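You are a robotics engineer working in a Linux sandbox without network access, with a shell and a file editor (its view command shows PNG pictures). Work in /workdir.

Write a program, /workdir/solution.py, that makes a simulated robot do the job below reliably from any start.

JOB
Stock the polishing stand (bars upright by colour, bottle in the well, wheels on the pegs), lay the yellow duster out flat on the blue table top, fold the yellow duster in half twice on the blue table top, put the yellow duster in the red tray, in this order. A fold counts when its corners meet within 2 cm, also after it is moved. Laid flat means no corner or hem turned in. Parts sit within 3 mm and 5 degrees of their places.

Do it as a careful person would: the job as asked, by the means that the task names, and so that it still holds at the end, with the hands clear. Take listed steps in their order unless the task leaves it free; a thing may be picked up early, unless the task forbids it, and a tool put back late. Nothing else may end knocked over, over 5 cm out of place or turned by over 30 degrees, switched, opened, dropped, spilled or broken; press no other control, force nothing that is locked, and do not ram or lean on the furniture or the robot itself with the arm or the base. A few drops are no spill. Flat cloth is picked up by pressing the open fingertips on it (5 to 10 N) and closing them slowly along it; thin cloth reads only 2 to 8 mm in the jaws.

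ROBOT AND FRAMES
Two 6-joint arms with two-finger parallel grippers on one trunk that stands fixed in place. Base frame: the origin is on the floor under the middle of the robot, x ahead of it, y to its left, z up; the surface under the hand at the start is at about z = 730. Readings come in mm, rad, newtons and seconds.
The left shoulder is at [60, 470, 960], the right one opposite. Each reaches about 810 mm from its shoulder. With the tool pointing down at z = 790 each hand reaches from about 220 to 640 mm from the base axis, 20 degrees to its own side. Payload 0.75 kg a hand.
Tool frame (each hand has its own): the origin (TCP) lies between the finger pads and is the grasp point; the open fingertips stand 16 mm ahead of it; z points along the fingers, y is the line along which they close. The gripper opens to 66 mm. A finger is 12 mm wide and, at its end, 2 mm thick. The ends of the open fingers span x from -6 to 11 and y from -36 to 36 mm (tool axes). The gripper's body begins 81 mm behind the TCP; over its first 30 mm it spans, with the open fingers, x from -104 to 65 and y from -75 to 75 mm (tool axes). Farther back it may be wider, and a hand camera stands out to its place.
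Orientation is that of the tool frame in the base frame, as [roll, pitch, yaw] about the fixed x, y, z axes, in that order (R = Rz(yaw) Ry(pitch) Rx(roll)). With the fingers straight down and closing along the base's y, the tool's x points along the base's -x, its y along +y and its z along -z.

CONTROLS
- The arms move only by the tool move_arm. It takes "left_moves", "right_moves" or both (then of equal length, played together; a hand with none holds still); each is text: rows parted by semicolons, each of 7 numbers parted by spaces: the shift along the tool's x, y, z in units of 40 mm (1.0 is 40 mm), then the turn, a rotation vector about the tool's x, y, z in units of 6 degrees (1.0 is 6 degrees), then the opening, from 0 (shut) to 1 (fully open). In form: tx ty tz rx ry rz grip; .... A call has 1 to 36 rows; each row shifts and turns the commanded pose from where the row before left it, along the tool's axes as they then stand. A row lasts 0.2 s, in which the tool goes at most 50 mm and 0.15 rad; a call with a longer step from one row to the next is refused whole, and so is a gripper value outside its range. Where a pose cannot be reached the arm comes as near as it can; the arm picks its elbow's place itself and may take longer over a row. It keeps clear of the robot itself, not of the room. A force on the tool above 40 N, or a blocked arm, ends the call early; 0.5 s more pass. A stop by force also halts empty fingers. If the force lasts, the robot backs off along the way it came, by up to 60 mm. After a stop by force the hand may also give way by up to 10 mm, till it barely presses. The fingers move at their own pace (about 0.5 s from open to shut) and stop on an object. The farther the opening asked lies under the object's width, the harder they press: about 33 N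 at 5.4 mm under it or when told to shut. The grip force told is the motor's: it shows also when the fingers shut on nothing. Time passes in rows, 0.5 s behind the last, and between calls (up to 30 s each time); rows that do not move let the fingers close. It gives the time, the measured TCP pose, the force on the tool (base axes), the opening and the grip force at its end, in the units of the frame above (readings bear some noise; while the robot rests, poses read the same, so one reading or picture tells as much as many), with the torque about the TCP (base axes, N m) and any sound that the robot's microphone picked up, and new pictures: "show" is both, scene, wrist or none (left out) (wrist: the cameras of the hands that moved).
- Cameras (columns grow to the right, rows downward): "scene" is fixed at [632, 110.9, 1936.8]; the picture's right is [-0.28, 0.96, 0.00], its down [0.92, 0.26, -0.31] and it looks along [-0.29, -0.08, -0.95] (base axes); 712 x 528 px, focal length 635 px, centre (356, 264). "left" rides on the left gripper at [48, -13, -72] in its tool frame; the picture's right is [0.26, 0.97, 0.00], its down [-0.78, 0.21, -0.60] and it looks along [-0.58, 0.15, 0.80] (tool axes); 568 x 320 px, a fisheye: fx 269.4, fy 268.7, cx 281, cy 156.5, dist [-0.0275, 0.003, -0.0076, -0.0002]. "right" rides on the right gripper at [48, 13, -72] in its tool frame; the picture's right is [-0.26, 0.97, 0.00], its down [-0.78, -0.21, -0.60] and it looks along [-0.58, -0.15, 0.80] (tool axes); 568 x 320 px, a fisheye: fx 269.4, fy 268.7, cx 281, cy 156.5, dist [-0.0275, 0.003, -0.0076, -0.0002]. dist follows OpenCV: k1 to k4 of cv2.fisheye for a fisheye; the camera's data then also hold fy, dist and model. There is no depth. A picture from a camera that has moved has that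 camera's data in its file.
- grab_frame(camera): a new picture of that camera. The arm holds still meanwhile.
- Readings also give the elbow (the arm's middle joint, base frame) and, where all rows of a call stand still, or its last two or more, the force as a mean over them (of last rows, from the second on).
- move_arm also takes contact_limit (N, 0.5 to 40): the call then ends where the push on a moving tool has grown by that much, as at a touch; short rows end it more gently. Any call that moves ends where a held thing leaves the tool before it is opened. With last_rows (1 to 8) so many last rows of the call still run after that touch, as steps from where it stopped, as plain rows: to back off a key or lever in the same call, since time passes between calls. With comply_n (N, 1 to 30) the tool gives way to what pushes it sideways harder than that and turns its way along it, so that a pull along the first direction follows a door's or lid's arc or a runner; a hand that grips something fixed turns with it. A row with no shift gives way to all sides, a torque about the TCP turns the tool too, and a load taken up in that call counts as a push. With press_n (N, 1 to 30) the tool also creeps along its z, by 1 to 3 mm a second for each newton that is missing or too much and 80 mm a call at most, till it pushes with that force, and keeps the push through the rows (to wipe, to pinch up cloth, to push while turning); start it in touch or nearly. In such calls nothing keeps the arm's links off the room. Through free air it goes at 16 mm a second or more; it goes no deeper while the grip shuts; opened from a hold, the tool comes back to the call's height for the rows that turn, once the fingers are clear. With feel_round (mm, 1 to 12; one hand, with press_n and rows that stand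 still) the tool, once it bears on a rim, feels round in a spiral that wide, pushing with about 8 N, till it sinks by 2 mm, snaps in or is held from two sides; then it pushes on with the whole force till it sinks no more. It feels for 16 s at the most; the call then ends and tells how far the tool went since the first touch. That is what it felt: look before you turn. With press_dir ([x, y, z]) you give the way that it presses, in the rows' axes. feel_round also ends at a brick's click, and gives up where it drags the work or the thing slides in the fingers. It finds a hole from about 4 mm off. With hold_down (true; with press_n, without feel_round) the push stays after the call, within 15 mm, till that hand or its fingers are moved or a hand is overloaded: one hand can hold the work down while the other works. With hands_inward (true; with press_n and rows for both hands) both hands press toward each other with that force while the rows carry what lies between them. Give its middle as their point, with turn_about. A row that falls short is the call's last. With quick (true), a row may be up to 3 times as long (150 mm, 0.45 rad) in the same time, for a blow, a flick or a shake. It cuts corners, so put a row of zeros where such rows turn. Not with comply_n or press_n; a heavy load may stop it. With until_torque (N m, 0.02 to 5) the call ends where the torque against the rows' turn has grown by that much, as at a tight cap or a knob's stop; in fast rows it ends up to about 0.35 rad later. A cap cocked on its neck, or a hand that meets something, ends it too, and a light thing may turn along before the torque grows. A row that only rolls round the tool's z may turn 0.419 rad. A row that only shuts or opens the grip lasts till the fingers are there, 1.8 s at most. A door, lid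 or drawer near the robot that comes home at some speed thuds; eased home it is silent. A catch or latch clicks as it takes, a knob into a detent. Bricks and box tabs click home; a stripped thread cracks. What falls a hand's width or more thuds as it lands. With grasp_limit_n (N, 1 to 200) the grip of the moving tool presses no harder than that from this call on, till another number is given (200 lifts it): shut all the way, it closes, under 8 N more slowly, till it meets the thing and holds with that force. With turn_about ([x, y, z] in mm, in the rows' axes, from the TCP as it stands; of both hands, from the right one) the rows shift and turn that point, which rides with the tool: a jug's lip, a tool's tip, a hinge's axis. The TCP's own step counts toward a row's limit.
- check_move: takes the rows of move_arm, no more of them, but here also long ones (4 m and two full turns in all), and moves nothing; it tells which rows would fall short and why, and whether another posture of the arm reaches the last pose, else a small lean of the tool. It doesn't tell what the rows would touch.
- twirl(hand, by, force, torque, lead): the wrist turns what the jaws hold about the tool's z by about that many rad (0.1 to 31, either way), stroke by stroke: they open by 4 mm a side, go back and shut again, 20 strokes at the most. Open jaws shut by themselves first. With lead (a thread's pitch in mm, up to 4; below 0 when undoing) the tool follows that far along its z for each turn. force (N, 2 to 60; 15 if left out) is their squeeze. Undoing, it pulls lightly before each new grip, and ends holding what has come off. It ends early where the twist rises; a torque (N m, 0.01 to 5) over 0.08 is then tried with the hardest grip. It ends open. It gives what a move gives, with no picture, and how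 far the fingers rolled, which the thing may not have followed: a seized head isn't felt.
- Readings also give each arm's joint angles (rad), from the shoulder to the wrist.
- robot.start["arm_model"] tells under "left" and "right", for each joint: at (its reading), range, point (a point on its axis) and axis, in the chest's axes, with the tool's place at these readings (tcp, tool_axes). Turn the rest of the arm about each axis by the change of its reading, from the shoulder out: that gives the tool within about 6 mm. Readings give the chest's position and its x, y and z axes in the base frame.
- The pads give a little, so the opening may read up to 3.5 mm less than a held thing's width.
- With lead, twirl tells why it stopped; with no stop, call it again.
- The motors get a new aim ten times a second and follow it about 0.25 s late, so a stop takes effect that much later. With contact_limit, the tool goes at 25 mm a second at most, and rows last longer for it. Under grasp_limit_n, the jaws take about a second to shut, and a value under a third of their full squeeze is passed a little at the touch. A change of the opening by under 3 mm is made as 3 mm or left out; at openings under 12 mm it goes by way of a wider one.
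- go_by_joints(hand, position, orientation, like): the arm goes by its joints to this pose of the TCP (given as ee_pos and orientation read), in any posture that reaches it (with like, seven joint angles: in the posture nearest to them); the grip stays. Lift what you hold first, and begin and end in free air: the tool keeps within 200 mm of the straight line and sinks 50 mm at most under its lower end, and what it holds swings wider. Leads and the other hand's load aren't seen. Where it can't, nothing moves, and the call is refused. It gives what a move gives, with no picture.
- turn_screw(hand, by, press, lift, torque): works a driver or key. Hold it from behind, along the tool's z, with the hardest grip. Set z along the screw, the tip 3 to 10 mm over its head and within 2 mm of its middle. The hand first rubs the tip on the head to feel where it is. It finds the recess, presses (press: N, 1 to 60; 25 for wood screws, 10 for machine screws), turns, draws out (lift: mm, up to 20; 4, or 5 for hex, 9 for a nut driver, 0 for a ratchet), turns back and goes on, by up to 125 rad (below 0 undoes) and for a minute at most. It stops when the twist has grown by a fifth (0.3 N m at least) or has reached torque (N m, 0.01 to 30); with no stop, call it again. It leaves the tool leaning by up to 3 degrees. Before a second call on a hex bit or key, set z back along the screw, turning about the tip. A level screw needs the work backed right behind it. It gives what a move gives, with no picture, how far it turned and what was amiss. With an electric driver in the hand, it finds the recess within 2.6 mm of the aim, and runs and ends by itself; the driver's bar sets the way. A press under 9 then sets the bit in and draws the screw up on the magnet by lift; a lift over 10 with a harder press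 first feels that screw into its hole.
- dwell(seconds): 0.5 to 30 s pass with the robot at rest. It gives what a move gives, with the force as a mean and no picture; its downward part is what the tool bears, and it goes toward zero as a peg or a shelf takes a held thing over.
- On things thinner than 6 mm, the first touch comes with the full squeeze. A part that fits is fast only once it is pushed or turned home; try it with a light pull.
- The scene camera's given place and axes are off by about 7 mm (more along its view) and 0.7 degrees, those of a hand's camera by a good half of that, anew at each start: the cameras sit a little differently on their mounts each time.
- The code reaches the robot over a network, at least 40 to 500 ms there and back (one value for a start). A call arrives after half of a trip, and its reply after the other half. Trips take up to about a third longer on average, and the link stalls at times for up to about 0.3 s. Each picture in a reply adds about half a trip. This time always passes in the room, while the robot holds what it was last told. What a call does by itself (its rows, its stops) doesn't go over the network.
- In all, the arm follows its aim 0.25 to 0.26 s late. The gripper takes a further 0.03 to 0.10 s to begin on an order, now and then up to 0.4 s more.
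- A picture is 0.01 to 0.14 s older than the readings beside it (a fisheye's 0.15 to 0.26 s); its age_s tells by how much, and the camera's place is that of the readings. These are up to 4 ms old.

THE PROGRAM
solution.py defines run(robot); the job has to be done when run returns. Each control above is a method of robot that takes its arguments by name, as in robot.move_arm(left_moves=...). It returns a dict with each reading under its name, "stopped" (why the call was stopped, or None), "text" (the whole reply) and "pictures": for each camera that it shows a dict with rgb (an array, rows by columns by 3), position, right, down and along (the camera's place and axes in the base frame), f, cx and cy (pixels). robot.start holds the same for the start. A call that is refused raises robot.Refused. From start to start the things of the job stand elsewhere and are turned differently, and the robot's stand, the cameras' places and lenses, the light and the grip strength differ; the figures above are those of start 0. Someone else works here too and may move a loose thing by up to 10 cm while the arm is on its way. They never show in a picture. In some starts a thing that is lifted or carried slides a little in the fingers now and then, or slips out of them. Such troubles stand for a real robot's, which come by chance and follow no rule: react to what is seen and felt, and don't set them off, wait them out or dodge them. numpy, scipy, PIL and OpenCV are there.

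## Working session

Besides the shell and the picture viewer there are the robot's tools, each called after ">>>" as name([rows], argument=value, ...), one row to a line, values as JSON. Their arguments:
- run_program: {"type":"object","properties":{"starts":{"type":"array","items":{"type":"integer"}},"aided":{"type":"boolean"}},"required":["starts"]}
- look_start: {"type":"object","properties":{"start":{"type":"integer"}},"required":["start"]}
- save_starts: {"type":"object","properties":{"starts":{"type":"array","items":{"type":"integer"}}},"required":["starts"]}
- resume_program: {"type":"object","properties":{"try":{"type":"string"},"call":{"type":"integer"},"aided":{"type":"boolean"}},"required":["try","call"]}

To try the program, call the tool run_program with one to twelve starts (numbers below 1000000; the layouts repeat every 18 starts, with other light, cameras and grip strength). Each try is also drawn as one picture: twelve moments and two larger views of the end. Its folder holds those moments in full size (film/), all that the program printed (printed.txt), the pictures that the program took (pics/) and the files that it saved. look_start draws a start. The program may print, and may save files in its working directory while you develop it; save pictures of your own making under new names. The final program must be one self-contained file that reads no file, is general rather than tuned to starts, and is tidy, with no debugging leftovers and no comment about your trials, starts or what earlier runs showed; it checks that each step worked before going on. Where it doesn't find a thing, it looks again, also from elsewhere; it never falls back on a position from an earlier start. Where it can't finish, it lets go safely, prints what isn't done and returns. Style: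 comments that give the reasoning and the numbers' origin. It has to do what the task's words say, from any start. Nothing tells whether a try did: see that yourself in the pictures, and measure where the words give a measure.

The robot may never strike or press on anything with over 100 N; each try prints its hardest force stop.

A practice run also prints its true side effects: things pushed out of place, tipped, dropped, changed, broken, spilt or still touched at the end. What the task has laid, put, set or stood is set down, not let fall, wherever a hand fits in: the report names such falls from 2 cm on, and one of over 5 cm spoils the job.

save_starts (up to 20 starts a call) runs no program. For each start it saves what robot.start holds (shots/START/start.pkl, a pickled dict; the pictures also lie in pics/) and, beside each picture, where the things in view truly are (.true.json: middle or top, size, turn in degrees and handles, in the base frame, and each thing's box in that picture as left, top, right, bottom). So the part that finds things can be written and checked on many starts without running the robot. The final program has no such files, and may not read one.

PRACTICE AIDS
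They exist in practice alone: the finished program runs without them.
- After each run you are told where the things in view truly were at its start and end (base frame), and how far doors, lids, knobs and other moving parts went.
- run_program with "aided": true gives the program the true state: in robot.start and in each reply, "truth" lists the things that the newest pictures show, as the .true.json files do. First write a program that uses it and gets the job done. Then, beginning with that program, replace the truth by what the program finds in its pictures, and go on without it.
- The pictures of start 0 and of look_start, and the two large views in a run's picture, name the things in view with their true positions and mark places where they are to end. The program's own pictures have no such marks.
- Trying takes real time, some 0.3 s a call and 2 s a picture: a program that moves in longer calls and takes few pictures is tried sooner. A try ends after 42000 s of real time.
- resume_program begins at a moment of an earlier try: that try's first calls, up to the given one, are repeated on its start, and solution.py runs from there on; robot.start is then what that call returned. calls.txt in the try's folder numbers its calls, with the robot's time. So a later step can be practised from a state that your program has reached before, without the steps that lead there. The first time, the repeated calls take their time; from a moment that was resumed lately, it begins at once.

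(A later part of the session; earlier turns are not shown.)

```bash
cd /workdir && cut -c1-170 runs/045_start17/out.txt | tail -32; ls runs/045_start17 | tr '\n' ' '; echo; grep -n "PLAN\|down\|dropped\|entry\|STOP\|felt" runs/039_start0/out.txt | head -40 | cut -c1-150; cat dev/t11.py; sed -n 1,216p src/40_parts.py
```

```text
[92 204s 199w] dropped
[95 213s 207w] PLAN green [ 427.9 -121.2  766. ] right lean 48.00 width 34.00 direct True
[97 222s 214w] pick: seen green 0.97 [0.3 0.3 0. ] -1.24
[99 224s 217w] tracked green 0.69 0.90 [-0.1 -0.4  0. ]
[99 224s 217w] pick: seen green 0.69 [-0.1 -0.4  0. ] -0.86
[102 230s 221w] pick: shut 33.50 34.00 [ 0.7  0.4 -0. ]
[105 234s 227w] held 0.95 (array([-1.4,  0. ,  1.9]), array([ 0.6,  0.3, -1. ]))
[105 234s 227w] stand shift 219 223 [ 0.5  0.3 -0.4] [-0.  -0.1 -0.1]
[110 241s 234w] entry [-0.6 -0.5  3.5]
[111 243s 237w] down [ 1.2  0.  -2.5]
[115 248s 241w] tracked green 0.42 0.89 [0.3 0.3 0. ]
[116 248s 242w] PLAN blue [378.    3.8 766. ] right lean 24.00 width 22.00 direct True
[118 254s 247w] pick: seen blue 0.78 [1.8 0.3 0. ] 0.58
[120 257s 250w] tracked blue 0.65 0.92 [0.9 0.7 0. ]
[120 257s 250w] pick: seen blue 0.65 [0.9 0.7 0. ] 0.35
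[123 262s 253w] pick: shut 21.40 22.00 [ 1.   0.2 -0.6]
[126 267s 259w] held 0.75 (array([ 0.8,  1.3, -2.3]), array([ 0.5, -3.7,  1.1]))
[126 267s 259w] stand shift 77 93 [ 0.3 -0.2  0.5] [-0.  -0.1  0.1]
[132 275s 268w] entry [ 0.8  0.9 -2. ]
[134 279s 272w] down [1.1 0.5 3.3]
[138 284s 277w] tracked blue 0.79 0.88 [-0.2  0.7  0. ]
[148 284s 816w] Traceback (most recent call last):
  File "solution.py", line 2376, in run
    w.calibrate(); w.stock(); note('STOCKED'); checkpoint(w)
                   ~~~~~~~^^
  File "solution.py", line 1466, in stock
    self.fill(seat)
    ~~~~~~~~~^^^^^^
  File "solution.py", line 1460, in fill
    raise Failed("a %s is not in the stand" % KINDS[seat.colour])
<run_path>.Failed: a bottle is not in the stand

calls.txt film film.png out.txt pics printed.txt solution.py v002.pkl v004.pkl v006.pkl v008.pkl v010.pkl v012.pkl v015.pkl v017.pkl v019.pkl v021.pkl v023.pkl v025.pkl v027.pkl v028.pkl v030.pkl v032.pkl v039.pkl v049.pkl v051.pkl v053.pkl v060.pkl v070.pkl v071.pkl v074.pkl v076.pkl v083.pkl v086.pkl v088.pkl v095.pkl v097.pkl v099.pkl v105.pkl v115.pkl v116.pkl v118.pkl v120.pkl v126.pkl v138.pkl v139.pkl v140.pkl v141.pkl v142.pkl v143.pkl v144.pkl v145.pkl v146.pkl v147.pkl v148.pkl 
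12:[28 80s 116w] PLAN brown [ 379.1 -222.1  766. ] right lean 12.00 width 22.00 direct True
19:[43 115s 152w] entry [0.4 0.8 3.3]
21:[45 136s 174w] felt [ 0.9 -1.9 16.2]
22:[45 136s 174w] down [ 0.9 -1.9 16.2]
27:[76 176s 221w] entry [-25.8  22.7 -18.4]
30:[85 190s 236w] entry [ 0.  -1.1  1.2]
31:[87 194s 241w] down [0.1 2.5 0.4]
33:[92 200s 249w] PLAN green [ 385.5 -278.1  766. ] right lean 0.00 width 22.00 direct True
38:[100 221s 267w] STOP stopped in row 7 (right hand): the held thing left the tool; the comma
39:[100 221s 267w] dropped
40:[103 227s 295w] PLAN green [ 363.  -232.2  741. ] right lean 0.00 width 34.00 direct False
46:[118 271s 330w] entry [ 0.1 -0.4  1.2]
47:[119 273s 332w] down [ 0.9  1.  -1.7]
48:[123 278s 338w] PLAN green [ 378.9 -280.7  741. ] right lean 42.00 width 34.00 direct True
55:[140 320s 377w] entry [-0.2  0.7  1. ]
57:[142 341s 401w] felt [-1.8  0.5 -0.4]
58:[142 341s 401w] down [-1.8  0.5 -0.4]
60:[147 346s 410w] PLAN blue [315.3  28.2 766. ] right lean 0.00 width 22.00 direct True
67:[162 376s 438w] entry [-1.1  0.4  1.4]
68:[163 379s 441w] down [-0.2  1.4 -0.9]
70:[168 385s 450w] PLAN red [ 431.1 -381.4  770. ] right lean 0.00 width 32.00 direct True
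77:[183 414s 476w] entry [-0.3 -0.1  2.5]
78:[184 417s 480w] down [1.3 1.2 1.7]
80:[189 423s 489w] PLAN grey [ 301.2 -331.8  739. ] right lean 0.00 width 50.00 direct True
87:[203 450s 514w] entry [-0.9  0.5  4. ]
88:[205 457s 522w] down [ 0.3 -0.7 -1.3]
90:[210 463s 531w] PLAN grey [331.1 -69.9 739. ] right lean 0.00 width 50.00 direct True
97:[225 490s 558w] entry [1.2 1.5 4.2]
98:[227 500s 582w] STOP stopped in row 3 (right hand): it sank and bears again, or is held fro
100:[227 500s 582w] felt [-0.3  0.4 -0.7]
101:[227 500s 582w] down [-0.3  0.4 -0.7]
103:[232 506s 589w] PLAN grey [ 302.3 -216.2  739. ] right lean 0.00 width 50.00 direct True
110:[247 533s 616w] entry [-0.9 -0.5  3.6]
111:[249 539s 623w] down [ 0.4  1.3 -2.8]
from replay import *
import time
for st in map(int,sys.argv[1:]):
    w=Stocker(Mock(st));T=truth(st)
    tab=[t for t in T if t['name']=='blue table top'][0]['top']
    w.given['table']=np.array([tab[0]+.0,tab[1],0]);w.given['stand']=np.array([tab[0]+35.,tab[1]-305,0]);w.tray=on_table(tab[0]-43,tab[1]+295)
    w.heap=np.array([[tab[0]+x,tab[1]+y,740] for x in range(-60,110,20) for y in range(-130,130,20)],float)
    cols=['blue','green','brown'];w.tag_votes=np.eye(3)
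    seen=set()
    for f in ('scene','left','right'):
      for t in json.load(open('/workdir/shots/%d/pics/000_%s.true.json'%(st,f)))['things']:
        if t['name'] in('compound bar','felt wheel','polish bottle') and tuple(t['centre']) not in seen:
            seen.add(tuple(t['centre']))
            c=cols.pop(0) if t['name']=='compound bar' else 'grey' if t['name']=='felt wheel' else 'red'
            w.loose.append(Part(c,resting(KINDS[c],*t['centre'][:2],(t['yaw']+90)*DEG)))
    t0=time.time();s=''
    for seat in w.seats():
      for k in range(3):
        ps=[p for p in w.loose if p.colour==seat.colour]
        if not ps: s+=' | none';break
        pl=[(p,w.plan(p,seat)) for p in ps];pl=[x for x in pl if x[1]]
        if not pl: s+=' | FAIL %s %s'%(seat.colour,ps[0].pose.p);break
        p,(arm,g,a,b,goal)=max(pl,key=lambda x:x[1][4] is seat)
        s+=' %s%s %d/%d'%('| ' if k==0 else '> ',arm.name[0],np.degrees(np.arccos(min(1,-a.R[2,2])))+.5,g.width+.5)
        w.loose.remove(p);q=Part(p.colour,b*g.tool.inv())
        if goal is seat: w.seated.append(q);break
        w.loose.append(q)
    print(st,tab[:2],'%.0fs'%(time.time()-t0),s,flush=True)
# ---------------------------------------------------------------- finding the parts

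def lathed(*profile):
    return np.vstack([ring(radius, z, 20) for radius, z in profile])


# Each kind about its middle, own z up as it is to stand. `coloured` leaves out the bottle's white cap.
SHAPES = {"bar": box_points(-11, 11, -17, 17, -36, 36),
          "bottle": lathed((16, -40), (16, 12), (9, 40)),
          "wheel": lathed((25, -9), (25, 9))}
COLOURED = dict(SHAPES, bottle=lathed((16, -40), (16, 12), (14, 19), (9, 26)))
TRAY_HALF, TRAY_RIM, TRAY_FLOOR = 105.0, 25.0, 4.0
TRAY = box_points(-TRAY_HALF, TRAY_HALF, -TRAY_HALF, TRAY_HALF, 0, TRAY_RIM)
KINDS = {"blue": "bar", "green": "bar", "brown": "bar", "red": "bottle", "grey": "wheel"}
# The ways a kind can rest on the table: upright first, then as it may lie after a fall.
ON_SIDE = rot_y(np.pi / 2)
STANCES = {"bar": [np.eye(3), ON_SIDE, ON_SIDE @ rot_z(np.pi / 2)], "bottle": [np.eye(3), ON_SIDE],
           "wheel": [np.eye(3)]}


def resting(kind, x, y, yaw=0.0, stance=np.eye(3)):
    return Pose(at((x, y), -(SHAPES[kind] @ stance[2]).min()), rot_z(yaw) @ stance)


def drum_edges(radius, low, high, eye, rims):
    """The two sides of a cylinder about z, and what shows from `eye` of the rims at these heights."""
    edges = []
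    for z in rims:
        rim = edge_ring((0, 0, z), radius, ANY, -1, int(2.5 * radius))
        end_shows = eye[2] > high if z == high else eye[2] < low
        edges.append(rim[end_shows | (np.sum(rim[:, 3:6] * (eye - rim[:, :3]), 1) > 0)])
    if norm(eye[:2]) > 1.3 * radius:
        for side in (-1, 1):
            out = rot_z(np.arctan2(eye[1], eye[0]) + side * np.arccos(radius / norm(eye[:2])))[:, 0]
            edges.append(edge_line(radius * out + low * UP, radius * out + high * UP, out, ANY, 2.0))
    return edges


def part_edges(kind, eye):
    """The edges of a part that show from `eye`, in its own frame."""
    if kind == "wheel":
        face = 9.0 * np.sign(eye[2])
        return np.vstack(drum_edges(25.0, -9, 9, eye, (-9, 9)) + [edge_ring((0, 0, face), 5.5, ANY, 1, 24)])
    if kind == "bottle":
        return np.vstack(drum_edges(16.0, -40, 12, eye, [-40]) + drum_edges(8.7, 27, 40, eye, [40]))
    half, edges = np.diag(SHAPES[kind].max(0)), []
    for k, a, b in itertools.product(range(3), (-1, 1), (-1, 1)):
        faces = a * half[k - 1], b * half[k - 2]
        if any((eye - face) @ face > 0 for face in faces):
            edges.append(edge_line(sum(faces) - half[k], sum(faces) + half[k], unit(faces[0]), ANY, 2.0))
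    return np.vstack(edges)


def sharpened(view, kind, pose_of, spread, reaches=(5, 3, 2)):
    """The pose pose_of(x) at which a part's edges lie on the picture's, and the share of them that do."""
    x, hits, sought = fit_edges(view, lambda eye: part_edges(kind, eye.p), lambda x: pose_of(x).inv() * view.pose,
                                spread, reaches)
    return pose_of(x), hits / max(sought, 30)


class Part:
    def __init__(self, colour, pose, match=1.0):
        self.colour, self.kind, self.pose, self.match = colour, KINDS[colour], pose, match

    @property
    def upright(self):
        return abs(self.pose.R[2, 2]) > 0.9

    @property
    def points(self):
        return self.pose(SHAPES[self.kind])


class Outline:
    """The free border of a patch of colour, to which the outline of a convex body is fitted."""

    def __init__(self, view, blob):
        self.view, self.blob = view, blob
        contours = cv2.findContours(blob.astype(np.uint8), cv2.RETR_EXTERNAL, cv2.CHAIN_APPROX_NONE)[0]
        border = np.vstack(contours)[:, 0]
        border = border[view.shows(border) & grown(view.clear, -2)[border[:, 1], border[:, 0]]]
        # Outlines are convex in a pinhole picture, so work in one that looks straight at the patch.
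        ahead = view.lens.rays(mask_pixels(blob).mean(0))
        across = unit(np.cross((0, 1, 0), ahead))
        self.axes = np.c_[across, np.cross(ahead, across), ahead]
        self.border = self.flat(view.lens.rays(border[::max(1, len(border) // 120)]))

    def flat(self, camera_points):
        X = camera_points @ self.axes
        return X[:, :2] / np.maximum(X[:, 2:], 1e-3) * self.view.lens.focal[0]

    def misses(self, points):
        """Pixels by which the border lies outside the body's outline."""
        flat = self.flat(self.view.pose.inv()(points))
        hull = flat[cv2.convexHull(flat.astype(np.float32), returnPoints=False)[:, 0]]
        sides = unit(np.roll(hull, -1, 0) - hull)
        normals = np.c_[sides[:, 1], -sides[:, 0]]
        return (self.border @ normals.T - np.sum(normals * hull, 1)).max(1) + 1.0    # colour ends a pixel early

    def fit(self, shape, pose_of, spread):
        """The pose pose_of(x) that fits best. A last unknown takes up how generously the patch was cut."""
        spread = np.r_[spread, 1.5]
        x = np.zeros(len(spread))
        for scale in (6.0, 1.2):
            x = least_squares(lambda v: np.r_[softened(self.misses(pose_of(v[:-1])(shape)) + v[-1], scale),
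                                              2 * v / spread], x, x_scale=spread, max_nfev=15).x
        return pose_of(x[:-1])

    def match(self, points):
        """The overlap of patch and body, as a part of what either covers in the clear."""
        body, blob = self.view.silhouette(points), grown(self.blob, 1)
        return np.sum(body & blob & self.view.clear) / max(1, np.sum((body | blob) & self.view.clear))


def part_in(view, blob, colour):
    """The resting part that explains a patch best, or None."""
    kind, outline, found = KINDS[colour], Outline(view, blob), []
    if len(outline.border) < 12:
        return None
    for stance in STANCES[kind]:
        lying = stance[2, 2] < 0.5
        x, y, _ = view.lift(mask_pixels(blob).mean(0), resting(kind, 0, 0, 0, stance).p[2] - TABLE_Z)
        yaws = np.arange(0, 180, 45) if kind == "bar" else np.arange(0, 360, 60) if lying else [0]
        for yaw in np.radians(yaws):
            pose = outline.fit(COLOURED[kind], lambda v: resting(kind, x + v[0], y + v[1], yaw + v[2], stance),
                               (30, 30, 1.0))
            # A part counts as fallen only where that explains its patch clearly better.
            found.append(Part(colour, pose, outline.match(pose(COLOURED[kind])) - 0.05 * lying))
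        if max(part.match for part in found) > 0.86:
            break
    part = max(found, key=lambda part: part.match)
    rough = part.pose
    part.pose = sharpened(view, kind, lambda v: rough.moved((v[0], v[1], 0), v[2] * UP), (4, 4, 0.3), (3, 2, 2))[0]
    return part


def tracked(view, part):
    """The part where a picture has it, if that is close to its known place. It need not show whole."""
    pose, share = sharpened(view, part.kind, lambda v: part.pose.moved((v[0], v[1], 0), v[2] * UP),
                            (3, 3, 0.05), (10, 6, 3, 2))
    body = view.silhouette(pose(COLOURED[part.kind])) & view.clear
    coloured = view.painted(part.colour)[body].sum() / max(body.sum(), 200)
    note("tracked", part.colour, share, coloured, pose.p - part.pose.p)
    return Part(part.colour, pose, share) if min(share, coloured) > 0.3 and share + coloured > 1.05 else None


def patches(view, colour, region):
    """Patches of a part's colour with holes and notches filled, each with its area in mm2."""
    mask = view.painted(colour) & region
    if colour == "grey":
        mask &= view.light > 0.8 * np.median(view.light[region & view.clear])
    for blob in blobs(grown(grown(mask, -1), 1), 40):
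        pixels = mask_pixels(blob)
        filled = cv2.fillConvexPoly(blob.astype(np.uint8), cv2.convexHull(pixels.astype(np.int32)), 1) > 0
        distance = norm(view.lift(pixels.mean(0), 20) - view.pose.p)
        yield filled, filled.sum() * (distance / view.lens.focal[0]) ** 2


class Finder(World):
    """Keeps track of the loose parts."""

    def __init__(self, robot):
        super().__init__(robot)
        self.loose, self.seated, self.tray, self.heap = [], [], None, np.zeros((0, 3))

    def find_tray(self, view):
        """The tray is the one large red thing on the table. True if it is found."""
        for blob, area in patches(view, "red", self.over_table(view.spots(), 10)):
            if area > 15000:
                outline, (x, y, _) = Outline(view, blob), view.lift(mask_pixels(blob).mean(0), 10)
                fits = [outline.fit(TRAY, lambda v: on_table(x + v[0], y + v[1], yaw + v[2]), (40, 40, 1.0))
                        for yaw in (0.0, 45 * DEG)]
                best = max(fits, key=lambda pose: outline.match(pose(TRAY)))
                if outline.match(best(TRAY)) > 0.85:
                    self.tray = on_table(*best.p[:2], wrap(best.yaw, np.pi / 2))
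                    return True
        return False

    def on_stand(self, points, margin=0.0):
        return (np.abs(self.stand.inv()(points)[..., :2]) < np.add(PLATE_HALF, margin)).all(-1)

    def parts_seen(self, view):
        region = self.over_table(view.spots(), 10) | self.over_table(view.spots(80), 10)
        stand = view.silhouette(self.stand(box_points(*STAND_BOX)))
        for body in [part.points for part in self.seated] + [self.tray(TRAY)]:
            region &= ~grown(view.silhouette(body), 3)
        region &= ~grown(grown(view.painted("yellow"), -1), 4)      # the duster's shaded folds look brown
        seen = []
        for colour, kind in KINDS.items():
            found = []
            for blob, area in patches(view, colour, region & ~grown(stand, 2) if kind == "wheel" else region):
                # From a bar's end face (750 mm2) to its broadside (2900), less what may be hidden.
                part = part_in(view, blob, colour) if 450 < area < 5000 else None
                if part and part.match > 0.62 and self.over_table(part.pose.p, -5):
                    found.append(part)
            found.sort(key=lambda part: -part.match)
            seen += found[:len(PEGS) if kind == "wheel" else 1]
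        return seen

    def notice(self, view):
        """Bring the loose parts up to date with a picture. Returns those that it shows."""
        def plain(part):
            shown = view.shows(view.project(part.points)).mean()
            return shown > 0.7 and norm(part.pose.p - view.pose.p) < 380 if view.arm else shown > 0.55

        def same(a, b):
            return a.colour == b.colour and (a.kind != "wheel" or norm(a.pose.p - b.pose.p) < 40)

        def gone(part):
            return plain(part) and not view.painted(part.colour)[view.silhouette(part.points)].mean() > 0.25

        seen = [part for part in self.parts_seen(view) if plain(part)]
        if view.arm is None:
            self.heap = view.lift(mask_pixels(grown(view.painted("yellow"), -1))[::10], 10)
        self.loose = seen + [old for old in self.loose if not any(same(old, new) for new in seen) and not gone(old)]
        return seen
```

```bash
cd /workdir && grep -n "PLAN\|down\|dropped\|entry\|STOP\|felt\|pick: not" runs/045_start17/out.txt | cut -c1-150; sed -n 12,32p runs/039_start0/out.txt | cut -c1-200; python3 dev/raw.py 3 0.8 045_start17:028,139 045_start17:138 039_start0:041,048,055
```

```text
12:[28 68s 76w] PLAN brown [410.4 -53.9 766. ] left lean 24.00 width 22.00 direct False
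18:[44 103s 109w] entry [-0.3 -0.5  2.6]
19:[45 104s 110w] down [ 0.9 -0.8 -1.3]
20:[49 109s 115w] PLAN brown [302.1 226.6 766. ] left lean 50.00 width 34.00 direct True
28:[65 141s 146w] entry [-0.7  0.6  3. ]
29:[66 144s 150w] down [ 1.4 -0.1  1. ]
31:[71 149s 156w] PLAN green [ 424.7 -121.7  766. ] right lean 48.00 width 34.00 direct True
36:[80 174s 175w] STOP stopped in row 5 (right hand): the held thing left the tool; the comma
37:[80 174s 175w] dropped
38:[83 183s 183w] PLAN green [ 427.4 -119.3  766. ] right lean 48.00 width 34.00 direct True
43:[92 204s 199w] STOP stopped in row 6 (right hand): the held thing left the tool; the comma
44:[92 204s 199w] dropped
45:[95 213s 207w] PLAN green [ 427.9 -121.2  766. ] right lean 48.00 width 34.00 direct True
52:[110 241s 234w] entry [-0.6 -0.5  3.5]
53:[111 243s 237w] down [ 1.2  0.  -2.5]
55:[116 248s 242w] PLAN blue [378.    3.8 766. ] right lean 24.00 width 22.00 direct True
62:[132 275s 268w] entry [ 0.8  0.9 -2. ]
63:[134 279s 272w] down [1.1 0.5 3.3]
[28 80s 116w] PLAN brown [ 379.1 -222.1  766. ] right lean 12.00 width 22.00 direct True
[30 89s 122w] pick: seen brown 0.95 [-0.3  2.1  0. ] 1.04
[32 92s 125w] tracked brown 0.73 0.86 [0.9 0.1 0. ]
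[32 92s 125w] pick: seen brown 0.73 [0.9 0.1 0. ] 3.38
[35 98s 131w] pick: shut 21.30 22.00 [-1.2 -1.7 -1.3]
[38 107s 144w] held 0.76 (array([-3.4,  0.3, -0.5]), array([  0.7, -10.1,   0.4]))
[38 107s 144w] stand shift 136 163 [0.8 0.5 0.6] [ 0.2 -0.1  0. ]
[43 115s 152w] entry [0.4 0.8 3.3]
[45 136s 174w] TEXT the right tool went since the first touch: [-0.2, -2.6, -2.1]
[45 136s 174w] felt [ 0.9 -1.9 16.2]
[45 136s 174w] down [ 0.9 -1.9 16.2]
[48 139s 180w] held 0.82 (array([ 3.6,  0.4, -9.5]), array([-0.2, -6.4, -0. ]))
[48 139s 180w] stand shift 155 163 [0.9 0.  0.3] [ 0.1  0.1 -0.1]
[63 158s 202w] held 0.72 (array([-4.9,  0.8, -7.5]), array([ -0.2, -15.3,   0.4]))
[63 158s 202w] stand shift 106 116 [ 0.2 -0.4  0.3] [ 0.1  0.1 -0.1]
[76 176s 221w] entry [-25.8  22.7 -18.4]
[79 180s 227w] held 0.56 (array([-0.2, -0.1,  3.5]), array([-0.1,  1.4,  0.1]))
[79 180s 227w] stand shift 86 131 [ 0.2 -0.   1.1] [ 0.   0.2 -0.2]
[85 190s 236w] entry [ 0.  -1.1  1.2]
[87 194s 241w] down [0.1 2.5 0.4]
[91 200s 247w] tracked brown 0.47 0.83 [2.3 0.1 0. ]Traceback (most recent call last):
  File "/workdir/dev/raw.py", line 9, in <module>
    v=load(f); labels.append(run+' '+f[-7:-4]); im=img(v)
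  File "/workdir/dev/off.py", line 7, in load
    d=pickle.load(open(f,'rb'));L=d['lens']
                  ~~~~^^^^^^^^
FileNotFoundError: [Errno 2] No such file or directory: '/workdir/runs/039_start0/v041.pkl'
```

```bash
cd /workdir && python3 dev/raw.py 3 0.7 045_start17:139 039_start0:038,048,063,079,091; sed -n 44,90p runs/039_start0/calls.txt | cut -c1-110 | head -50
```

```text
44 118.2 s move_arm
45 135.5 s move_arm
46 137.5 s move_arm
47 139.0 s move_arm
48 139.4 s grab_frame
49 141.5 s move_arm
50 143.2 s move_arm
51 144.6 s move_arm
52 145.7 s move_arm
53 146.9 s move_arm
54 148.0 s move_arm
55 149.2 s move_arm
56 150.4 s move_arm
57 151.6 s move_arm
58 152.7 s move_arm
59 153.8 s move_arm
60 155.1 s move_arm
61 157.1 s move_arm
62 158.4 s move_arm
63 158.9 s grab_frame
64 161.1 s move_arm
65 162.6 s move_arm
66 163.8 s move_arm
67 165.1 s move_arm
68 166.2 s move_arm
69 167.4 s move_arm
70 168.6 s move_arm
71 169.7 s move_arm
72 171.0 s move_arm
73 172.2 s move_arm
74 173.5 s move_arm
75 174.7 s move_arm
76 175.9 s move_arm
77 178.5 s move_arm
78 180.0 s move_arm
79 180.5 s grab_frame
80 183.2 s move_arm
81 184.8 s move_arm
82 185.9 s move_arm
83 187.2 s move_arm
84 188.3 s move_arm
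85 189.5 s move_arm
86 192.5 s move_arm
87 194.4 s move_arm
88 195.8 s move_arm
89 198.7 s move_arm
90 200.1 s move_arm
```

View /workdir/v/a.png

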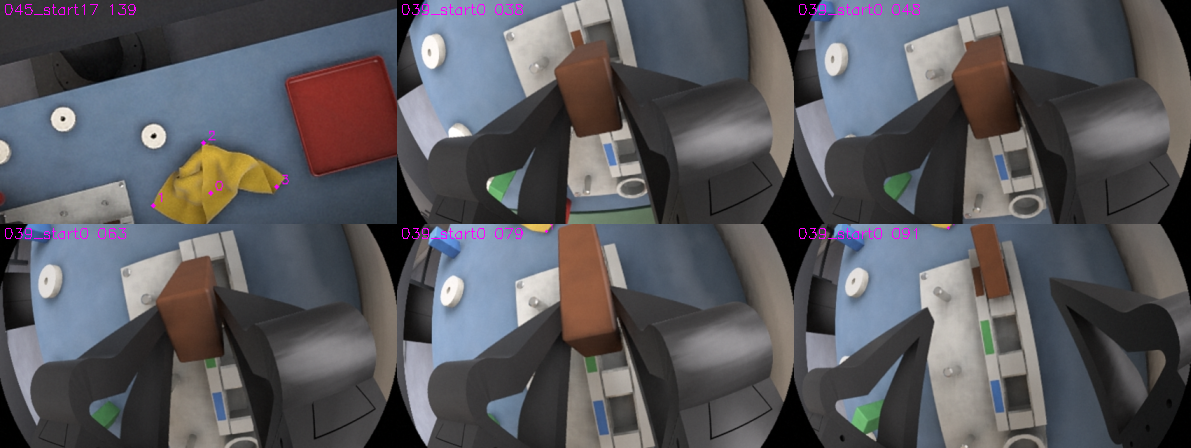

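```bash
cd /workdir/dev && cat replay.py | head -30; cat > t44.py <<'EOF'
"""planner from a saved scene view: t44.py run/vNNN colour"""
from replay import *
from off import load
import time,re
v=load('/workdir/runs/%s.pkl'%sys.argv[1]); st=int(re.search(r'start(\d+)',sys.argv[1]).group(1))
w=Stocker(Mock(st%18)); w.given.update(v.d['given']); w.tag_votes=np.eye(3); v.arm=None
print(w.find_tray(v), w.stand.p, w.stand.yaw/DEG)
for t in v.truth: print(t['name'],t.get('centre'),t.get('yaw'))
seats=w.seats(); w.seated=[Part(s.colour,s.pose) for s in seats[:3]]
w.notice(v); print([(p.colour,p.pose.p,p.upright,round(p.match,2)) for p in w.loose])
part=[p for p in w.loose if p.colour==sys.argv[2]][0]; seat=seats[3]
for least in (7,2,0):
  for name,pose,sp in (('pick',part.pose,16),('final',seat.pose,8)):
    t=time.time(); h=w.holds(part,pose,sp,least); print(least,name,[(a.name[0],round(np.degrees(np.arccos(min(1,-x[1].R[2,2])))),round(x[0])) for (a,g),x in h.items()],'%.1fs'%(time.time()-t))
print(w.free_spots(part))
EOF
python3 t44.py 045_start17/v139 red
```

```text
from off import *
import json,os
from PIL import Image
class Mock:
    class Refused(Exception): pass
    def __init__(s,start): s.start=pickle.load(open('/workdir/shots/%d/start.pkl'%start,'rb')); s.next=None
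    def grab_frame(s,camera): return {'pictures':{camera:s.next}}
def pic(f):
    d=json.load(open(f[:-4]+'.json'));d['rgb']=np.array(Image.open(f).convert('RGB'));return d
def views(run,w):
    out=[]
    for f in sorted(glob.glob('/workdir/runs/%s/pics/*.png'%run)):
        n,name=os.path.basename(f)[:-4].split('_')
        if int(n)==0: continue
        p=pic(f);w.robot.next=p
        arm={'left':w.left,'right':w.right}.get(name)
        if arm:
            arm.read_pose=given_pose(p)*w.given[name].inv();arm.read_q=arm.solve(arm.read_pose)
        else:
            for a in w.arms:
                o=np.sign(a.shoulder[1]);a.read_pose=Pose(a.shoulder+(215,o*170,10),hand_turn(o*20*DEG));a.read_q=a.solve(a.read_pose)
        out.append(w.look(arm));out[-1].n=int(n)
    return out
def loadck(path,w):
    class U(pickle.Unpickler):
        def persistent_load(s, i): return Pose(i[1], i[2]) if i[0] == 'Pose' else getattr(w, i[1]) if i[0] == 'Arm' else Part(i[1], Pose(i[2], i[3])) if i[0] == 'Part' else None
    d=U(open(path,'rb')).load();w.__dict__.update(d['w'])
    for k,v in d['arms'].items(): getattr(w,k).__dict__.update(v)
    return w
def truth(st): return json.load(open('/workdir/shots/%d/pics/000_scene.true.json'%st))['things']
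True [528.5 -82.4 730. ] 0.25379203511548737
compound bar [562.0, 8.0, 774.0] -91.0
compound bar [562.0, -51.0, 774.0] -89.0
compound bar [562.0, -112.0, 774.0] -90.0
felt wheel [392.0, 130.0, 739.0] 67.0
felt wheel [311.0, -42.0, 739.0] -116.0
felt wheel [343.0, -187.0, 739.0] 129.0
polish bottle [435.0, -209.0, 770.0] -18.0
yellow duster [508.0, 230.0, 747.0] None
blue table top None 90.0
red tray None 90.0
white tray [192.0, 832.0, 740.0] 0.0
red tray [450.0, 525.0, 742.0] -90.0
brown spares box lid flap [428.0, -437.0, 731.0] None
brown spares box right lid wing [524.0, -535.0, 731.0] None
clothes brush [202.0, 1020.0, 778.0] 14.0
[('red', array([ 443.2, -209.6,  746. ]), np.False_, np.float64(0.76)), ('grey', array([314.6, -44.7, 739. ]), np.True_, np.float64(0.86)), ('grey', array([ 347.3, -189.7,  739. ]), np.True_, np.float64(0.84)), ('grey', array([394.4, 126.7, 739. ]), np.True_, np.float64(0.83))]
7 pick [('r', 0, 20)] 0.0s
7 final [('r', 0, 13), ('r', 8, 15), ('r', 16, 15), ('r', 24, 14), ('r', 31, 11), ('r', 37, 9), ('r', 42, 8), ('r', 46, 7), ('r', 50, 7), ('r', 12, 12), ('r', 24, 10), ('r', 36, 9), ('r', 48, 10)] 0.2s
2 pick [('r', 0, 20)] 0.0s
2 final [('r', 0, 13), ('r', 8, 15), ('r', 16, 15), ('r', 24, 14), ('r', 31, 11), ('r', 37, 9), ('r', 42, 8), ('r', 46, 7), ('r', 50, 7), ('r', 12, 12), ('r', 24, 10), ('r', 36, 9), ('r', 48, 10)] 0.2s
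0 pick [('r', 0, 20)] 0.0s
0 final [('r', 0, 13), ('r', 8, 15), ('r', 16, 15), ('r', 24, 14), ('r', 31, 11), ('r', 37, 9), ('r', 42, 8), ('r', 46, 7), ('r', 50, 7), ('r', 12, 12), ('r', 24, 10), ('r', 36, 9), ('r', 48, 10)] 0.2s
[array([302.1, 226.6]), array([301.9, 266.6]), array([341.7, 306.8]), array([301.7, 306.6]), array([341.9, 266.8]), array([302.9,  66.6]), array([383.1,  27. ]), array([342.1, 226.8]), array([302.3, 186.6]), array([381.7, 307. ]), array([383.7, -93. ]), array([302.7, 106.6]), array([302.5, 146.6]), array([301.5, 346.6])]
```

```bash
cd /workdir/dev && cat > /tmp/q.py <<'EOF'
import sys; sys.path.insert(0,'/workdir/dev')
from off import *
for n in (38,48,63,79,91,92):
    try: v=load('/workdir/runs/039_start0/v%03d.pkl'%n)
    except Exception: continue
    print(n,v.name,[t for t in v.truth if t['name']=='compound bar' and t['centre'][0]>450], v.hands['right'].p, np.degrees(np.arccos(-v.hands['right'].R[2,2])))
print(v.d['given'])
EOF
python3 /tmp/q.py; cat ../runs/039_start0/printed.txt | head; cat > t45.py <<'EOF'
"""end state of the stand in all runs: offsets of parts from seats (truth vs calibrated stand)"""
from off import *
import re,os
for d in sorted(glob.glob('/workdir/runs/*_start*')):
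    if not os.path.exists(d+'/out.txt'): continue
    log=open(d+'/out.txt').read(); m=re.search(r'\[(\d+) \S+ \S+\] STOCKED',log)
    if not m or (len(sys.argv)>1 and not any(os.path.basename(d).startswith(a) for a in sys.argv[1:])): continue
    fs=[f for f in sorted(glob.glob(d+'/v*.pkl')) if int(f[-7:-4])>int(m.group(1))]
    if not fs: continue
    dd=pickle.load(open(fs[0],'rb')); T=dd['truth']; S=on_table(*dd['given']['stand']).inv(); out=[]
    for t in T or []:
        if t['name'] in ('compound bar','felt wheel','polish bottle'):
            p=S(t['centre']); seats={'c':[(*q,44) for q in POCKETS],'f':[(*q,17) for q in PEGS],'p':[(*WELL,48)]}[t['name'][0]]
            out.append(min((p-s for s in np.array(seats)),key=norm))
    out=np.array(out)
    if len(out): out[:,:2]-=np.median(out[:,:2],0); print(os.path.basename(d),len(out),np.abs(out).max(0),'retries',log.count('] entry')-7,'drops',log.count('dropped'))
EOF
python3 t45.py
```

```text
38 right [{'name': 'compound bar', 'centre': [557.0, -153.0, 813.0], 'size': [34.0, 22.0, 72.0], 'yaw': 90.0, 'tilt': 3, 'foot_top_z': [776.0, 849.0]}] [ 556.5 -156.1  840.8] 10.084693352475817
48 right [{'name': 'compound bar', 'centre': [562.0, -158.0, 825.0], 'size': [34.0, 22.0, 72.0], 'yaw': 90.0, 'tilt': 16, 'foot_top_z': [786.0, 864.0]}] [ 559.7 -167.5  851.6] 22.064560980986393
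63 right [{'name': 'compound bar', 'centre': [551.0, -157.0, 811.0], 'size': [34.0, 22.0, 72.0], 'yaw': 90.0, 'tilt': 25, 'foot_top_z': [771.0, 851.0]}] [ 549.3 -169.9  836.1] 28.19741075177048
79 right [{'name': 'compound bar', 'centre': [562.0, -169.0, 825.0], 'size': [34.0, 22.0, 72.0], 'yaw': 93.0, 'tilt': 77, 'foot_top_z': [801.0, 850.0]}] [ 560.6 -193.1  835.7] 44.0837857785591
91 right [{'name': 'compound bar', 'centre': [562.0, -129.0, 772.0], 'size': [34.0, 22.0, 72.0], 'yaw': -90.0, 'tilt': 122, 'foot_top_z': [738.0, 806.0]}] [ 559.9 -206.5  855.2] 42.44274256625917
92 scene [{'name': 'compound bar', 'centre': [562.0, -129.0, 772.0], 'size': [34.0, 22.0, 72.0], 'yaw': -90.0, 'tilt': 122, 'foot_top_z': [738.0, 806.0]}] [ 559.9 -206.5  855.2] 42.44274256625917
{'stand': array([ 523.9, -231. ,   -0. ]), 'table': array([489.3,  79.2,  -0. ])}
019_start12 7 [1.5 1.6 0. ] retries 1 drops 0
019_start17 7 [0.9 2.3 0. ] retries 1 drops 0
019_start2 7 [2.4 2.7 0. ] retries 0 drops 0
019_start4 7 [1.3 1.7 0. ] retries 0 drops 0
019_start6 7 [1.7 1.6 0. ] retries 0 drops 0
019_start9 7 [1.5 1.4 0. ] retries 5 drops 0
029_start0 7 [1.  1.2 0. ] retries 0 drops 0
029_start12 7 [1.1 1.7 0. ] retries 0 drops 0
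029_start2 7 [1.1 1.4 0. ] retries 1 drops 0
029_start3 7 [1.2 2.1 0. ] retries 2 drops 0
029_start7 7 [1.3 1.  0. ] retries 12 drops 0
029_start8 7 [1.1 1.9 0. ] retries 1 drops 0
030_start0 7 [1.2 1.6 0. ] retries 0 drops 0
030_start1 7 [1.4 2.5 0. ] retries 2 drops 0
030_start10 7 [0.9 1.6 0. ] retries 1 drops 1
030_start12 7 [2. 2. 0.] retries 0 drops 0
030_start2 7 [1.3 1.7 0. ] retries 0 drops 0
030_start3 7 [1.4 1.3 0. ] retries 1 drops 0
030_start7 7 [1.  2.1 0. ] retries 1 drops 0
030_start8 7 [1.3 1.4 0. ] retries 7 drops 0
039_start0 7 [ 0.3 12.9  2. ] retries 3 drops 1
039_start1 7 [1.3 1.2 0. ] retries 1 drops 0
039_start10 7 [1.6 1.6 0. ] retries 0 drops 1
039_start12 7 [1.1 1.6 0. ] retries 0 drops 0
039_start14 7 [1.1 1.6 0. ] retries 2 drops 0
039_start16 7 [1.1 2.4 0. ] retries 1 drops 0
039_start17 7 [1.2 1.2 0. ] retries 1 drops 1
039_start2 7 [1.7 1.7 0. ] retries 2 drops 0
039_start3 7 [1.3 1.3 0. ] retries 1 drops 0
039_start4 7 [1.1 1.3 0. ] retries 4 drops 0
039_start7 7 [1.2 1.2 0. ] retries 1 drops 0
039_start8 7 [1.2 1.  0. ] retries 1 drops 0
045_start0 7 [1.2 1.5 0. ] retries 0 drops 0
045_start1 7 [0.9 1.6 0. ] retries 0 drops 0
045_start10 7 [0.9 1.5 0. ] retries 2 drops 0
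045_start12 7 [1.9 1.9 0. ] retries 0 drops 0
045_start2 7 [0.7 1.6 0. ] retries 0 drops 0
045_start7 7 [1.2 1.2 0. ] retries 1 drops 0
045_start8 7 [1.  1.4 0. ] retries 2 drops 0
```

```bash
cd /workdir/dev && cat > t46.py <<'EOF'
"""large held-pose changes: were they right? (tilt of part at the following look / retries)"""
from off import *
import re,os
n_all=0
for d in sorted(glob.glob('/workdir/runs/*_start*')):
    if not os.path.exists(d+'/out.txt') or int(d.split('/')[-1][:3])<12: continue
    L=open(d+'/out.txt').read().split('\n'); colour=None
    for i,l in enumerate(L):
        m=re.search(r'PLAN (\w+)',l)
        if m: colour=m.group(1)
        m=re.search(r'\[(\d+) \S+ \S+\] held (\S+) (.*)',l)
        if not m: continue
        n_all+=1
        nums=[float(x) for x in re.findall(r'-?\d+\.\d*',m.group(3))]
        if len(nums)==6 and norm(np.array(nums[:3]))<5 and abs(nums[4])<5: continue
        dd=pickle.load(open(d+'/v%03d.pkl'%int(m.group(1)),'rb')); p,R,_=dd['hands'][dd['name']]
        T=[t for t in dd['truth'] or [] if t['name'] in ('compound bar','felt wheel','polish bottle')]
        t=min(T,key=lambda t:norm(p-t['centre'])) if T else {}
        nxt=[re.sub(r'\[\d+ \S+ \S+\] ','',x)[:28] for x in L[i+1:i+7] if re.search(r'\] (down|held|tracked)',x)][:2]
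        print(d[14:],m.group(1),colour,m.group(2),nums[:3:2],nums[4:5],'tilt',t.get('tilt'),nxt)
print(n_all)
EOF
python3 t46.py | cut -c1-170
```

```text
012_start14 184 grey 0.57 [1.2, 1.0] [-6.5] tilt 7 []
012_start17 100 green 0.80 [4.0, -5.9] [0.1] tilt 1 []
012_start17 133 blue 0.83 [-5.9, 3.1] [-18.9] tilt 17 ['tracked blue 0.30 0.00 [ 0.1']
012_start17 180 blue 0.81 [2.7, -10.6] [-1.5] tilt 1 []
012_start3 138 blue 0.71 [6.1, -5.3] [1.1] tilt 2 []
012_start3 183 grey 0.67 [-3.1, 5.0] [-1.2] tilt 2 []
013_start0 71 green 0.66 [-0.2, 5.6] [-0.4] tilt 2 ['down [  1.2 -15.   15.4]', 'held 0.69 (array([ 4.8,  1.1']
013_start0 80 green 0.69 [4.8, -3.7] [8.3] tilt 11 ['down [-0.3  0.1  1.1]', 'tracked green 0.40 0.87 [-0.']
013_start3 106 blue 0.72 [2.3, -6.2] [-1.4] tilt 3 ['down [1.2 0.3 0.9]', 'tracked blue 0.83 0.94 [1.3 ']
013_start3 127 red 0.77 [0.9, 7.3] [-3.9] tilt 1 ['down [1.4 0.5 1.4]', 'tracked red 0.66 0.62 [-0.6 ']
013_start3 149 grey 0.64 [-2.5, 4.6] [-1.0] tilt 1 ['down [ 0.1  0.1 -0.5]']
019_start12 124 red 0.83 [8.3, -3.2] [0.6] tilt 1 ['down [-1.  -0.1  1.2]', 'tracked red 0.61 0.72 [-0.6 ']
019_start9 56 green 0.74 [3.4, -2.1] [2.8] tilt 3 ['down [ 1.1 -1.4 19.7]', 'held 0.70 (array([ 3. ,  1.2']
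019_start9 100 green 0.86 [-6.6, 5.6] [-0.6] tilt 3 ['down [ 0.8  1.9 -2.1]', 'tracked green 0.60 0.89 [0.4']
029_start2 128 red 0.83 [8.6, -2.6] [0.4] tilt 1 ['down [1.4 0.2 0.4]', 'tracked red 0.65 0.70 [0.6 0']
029_start3 47 brown 1.00 [2.4, -4.6] [15.5] tilt 16 ['down [1.4 2.1 0.1]', 'tracked brown 0.85 0.81 [-0.']
029_start3 116 blue 0.83 [2.8, -7.7] [-1.2] tilt 3 ['down [1.2 1.2 0.9]', 'tracked blue 0.83 0.93 [1.5 ']
029_start3 160 grey 0.64 [-2.9, 5.0] [-1.5] tilt 1 ['down [ 0.6 -0.6 -0.5]']
029_start7 102 green 0.71 [2.1, -4.9] [3.4] tilt 3 ['held 0.83 (array([-6.1, -4.4', 'down [-0.3 -0.5 -1.1]']
029_start7 114 green 0.83 [-6.1, 9.0] [-1.7] tilt 3 ['down [-0.3 -0.5 -1.1]', 'tracked green 0.69 0.92 [0.5']
029_start7 134 green 0.73 [3.7, -3.7] [1.5] tilt 3 ['down [-1.6 -3.8 19.3]', 'held 0.71 (array([ 2.4,  0.6']
029_start7 162 green 0.72 [-6.8, 6.4] [-2.3] tilt 4 ['down [ 3.9  0.5 15.5]', 'held 0.86 (array([-0.8, -0.6']
029_start7 193 green 0.71 [3.2, -2.8] [1.6] tilt 3 ['down [-3.2 -2.5 19. ]', 'held 0.67 (array([ 2. ,  0.7']
029_start7 213 green 0.62 [-4.0, 3.7] [1.5] tilt 3 ['down [ 0.5  1.8 -1.1]', 'tracked green 0.82 0.90 [0.2']
029_start8 145 grey 0.70 [-3.6, 3.5] [-0.5] tilt 1 ['down [-1.7  0.1 -0.1]']
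030_start1 59 green 0.63 [4.7, -4.5] [1.5] tilt 2 ['down [-3.5 -4.7 20.1]', 'held 0.58 (array([ 1.9,  0.6']
030_start1 78 green 0.68 [-5.9, 5.1] [-2.4] tilt 2 ['down [-0.   1.6  0. ]', 'tracked green 0.51 0.88 [-0.']
030_start10 70 green 0.58 [4.4, -3.3] [0.8] tilt 4 ['down [ 1.6 -3.3 22. ]', 'held 0.90 (array([-4.3, -4.2']
030_start10 80 green 0.90 [-4.3, 4.2] [-0.5] tilt 1 ['down [ 0.2  0.3 -0.1]']
030_start3 106 blue 0.78 [6.7, -4.3] [-1.6] tilt 2 ['down [-0.3 -2.1 -0.1]', 'tracked blue 0.77 0.92 [ 0.1']
030_start3 151 grey 0.64 [-2.7, 4.7] [-1.2] tilt 1 ['down [-0.6 -0.1 -0.2]', 'tracked grey 0.66 1.00 [-1.7']
030_start8 148 red 0.68 [6.2, -3.2] [10.3] tilt 1 ['down [ 1.8 -7.3 16.3]', 'held 0.40 None']
030_start8 158 red 0.40 [] [] tilt 1 ['down [ 1.3 19.6  3.4]']
030_start8 170 red 0.40 [] [] tilt 26 ['down [  1.4 -10.3  13.5]', 'held 0.40 None']
030_start8 180 red 0.40 [] [] tilt 1 ['down [-4.4  7.8 13.1]', 'held 0.40 None']
030_start8 190 red 0.40 [] [] tilt 3 ['down [ 0.7  2.1 -3.9]', 'tracked red 0.69 0.85 [0.  0']Traceback (most recent call last):
  File "/workdir/dev/t46.py", line 16, in <module>
    dd=pickle.load(open(d+'/v%03d.pkl'%int(m.group(1)),'rb')); p,R,_=dd['hands'][dd['name']]
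                   ~~~~^^^^^^^^^^^^^^^^^^^^^^^^^^^^^^^^^^^^^
FileNotFoundError: [Errno 2] No such file or directory: '/workdir/runs/032_start0/v289.pkl'
```

```bash
cd /workdir/dev && cat > t47.py <<'EOF'
"""held views: colour overlap of the fitted pose (start = nominal grip at truth centre)"""
from replay import *
from off import load
import re,os
w=Stocker(Mock(0)); rows=[]
class A: pass
for d in sorted(sum((glob.glob('/workdir/runs/%s*'%a) for a in sys.argv[1:]),[])):
    colour=None
    for l in open(d+'/out.txt'):
        m=re.search(r'PLAN (\w+) .* width (\S+)',l)
        if m: colour,width=m.group(1),float(m.group(2))
        m=re.search(r'\[(\d+) \S+ \S+\] held (\S+) (.*)',l)
        if not m or colour=='grey': continue
        v=load(d+'/v%03d.pkl'%int(m.group(1))); a=A(); a.pose=hand=v.hands[v.name]; v.arm=a
        T=[t for t in v.truth or [] if t['name'] in ('compound bar','polish bottle')]
        if not T: continue
        t=min(T,key=lambda t:norm(hand.p-t['centre'])); part=Part(colour,Pose())
        y=hand.R[:,1]; z=unit(UP-y*y[2]); R=np.c_[np.cross(y,z),y,z]
        if width<28: R=R@rot_z(np.pi/2)
        held=hand.inv()*Pose(t['centre'],R); held.p[1]=0
        got=[]; lib.note=lambda *x: got.append(x)
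        new=w.held_pose(v,part,held); est=new or held
        near=grown(v.silhouette(hand(est(SHAPES[part.kind]))),50); bl=list(itertools.islice(patches(v,colour,near),1))
        iou=Outline(v,bl[0][0]).match(hand(est(COLOURED[part.kind]))) if bl else 0
        rows.append((round(iou,2),d[14:17]+'_'+d[23:],m.group(1),colour[:2],round(got[-1][1],2),t.get('tilt'),np.round((est.p-held.p)[::2]).astype(int).tolist(),round(rotvec(est.R@held.R.T)[1]/DEG)))
rows.sort()
for r in rows[:22]: print(*r)
print(np.percentile([r[0] for r in rows],[10,25,50,75]),len(rows))
print([r for r in rows[22:] if abs(r[-1])>5 or norm(np.array(r[-2]))>6])
EOF
timeout 550 python3 t47.py 039 030
```

```text
0.63 039_0 79 br 0.46 77 [1, -3] 1
0.67 039_4 145 re 0.8 4 [0, -1] 4
0.72 030_8 170 re 0.4 26 [0, 0] 0
0.74 030_8 148 re 0.82 1 [0, -1] 0
0.75 039_0 48 br 0.73 16 [0, -1] 0
0.79 030_0 102 re 0.93 0 [4, -1] -1
0.79 030_10 124 re 0.83 1 [1, 0] 1
0.79 030_8 80 gr 0.89 3 [-1, 0] -2
0.79 039_10 70 gr 0.4 4 [0, 0] 0
0.79 039_8 80 gr 0.79 3 [-4, 0] -9
0.8 039_10 113 re 0.84 2 [3, -1] 0
0.8 039_16 102 re 0.76 0 [-3, 13] 1
0.8 039_7 119 re 0.84 1 [0, -1] 0
0.81 030_2 103 re 0.86 1 [2, -1] 0
0.81 030_7 119 re 0.77 0 [0, -1] 0
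0.81 030_7 34 br 0.4 2 [0, 0] 0
0.81 039_0 178 re 0.9 2 [2, 0] -1
0.81 039_12 100 re 0.9 1 [1, 0] 0
0.81 039_2 111 re 0.86 1 [3, -1] 0
0.81 039_7 34 br 0.4 2 [0, 0] 0
0.82 030_1 120 re 0.66 0 [-6, 2] -1
0.82 030_12 100 re 0.9 1 [2, -1] 0
[0.8 0.8 0.9 1. ] 109
[(np.float64(0.82), '039_0', '38', 'br', 0.78, 3, [-4, -3], -10), (np.float64(0.85), '039_1', '123', 're', 0.53, 1, [-8, 11], -4), (np.float64(0.86), '039_14', '128', 're', 0.81, 9, [3, -1], 8), (np.float64(0.95), '039_0', '113', 'gr', 0.7, 92, [-3, 8], 75), (np.float64(0.98), '039_0', '63', 'br', 0.7, 25, [-1, 0], 24), (np.float64(0.98), '039_4', '38', 'br', 0.74, 3, [2, 7], 0), (np.float64(0.98), '039_4', '92', 'bl', 0.5, 13, [-1, 2], 12), (np.float64(0.99), '039_1', '36', 'br', 0.87, 2, [-6, 2], 1)]
```

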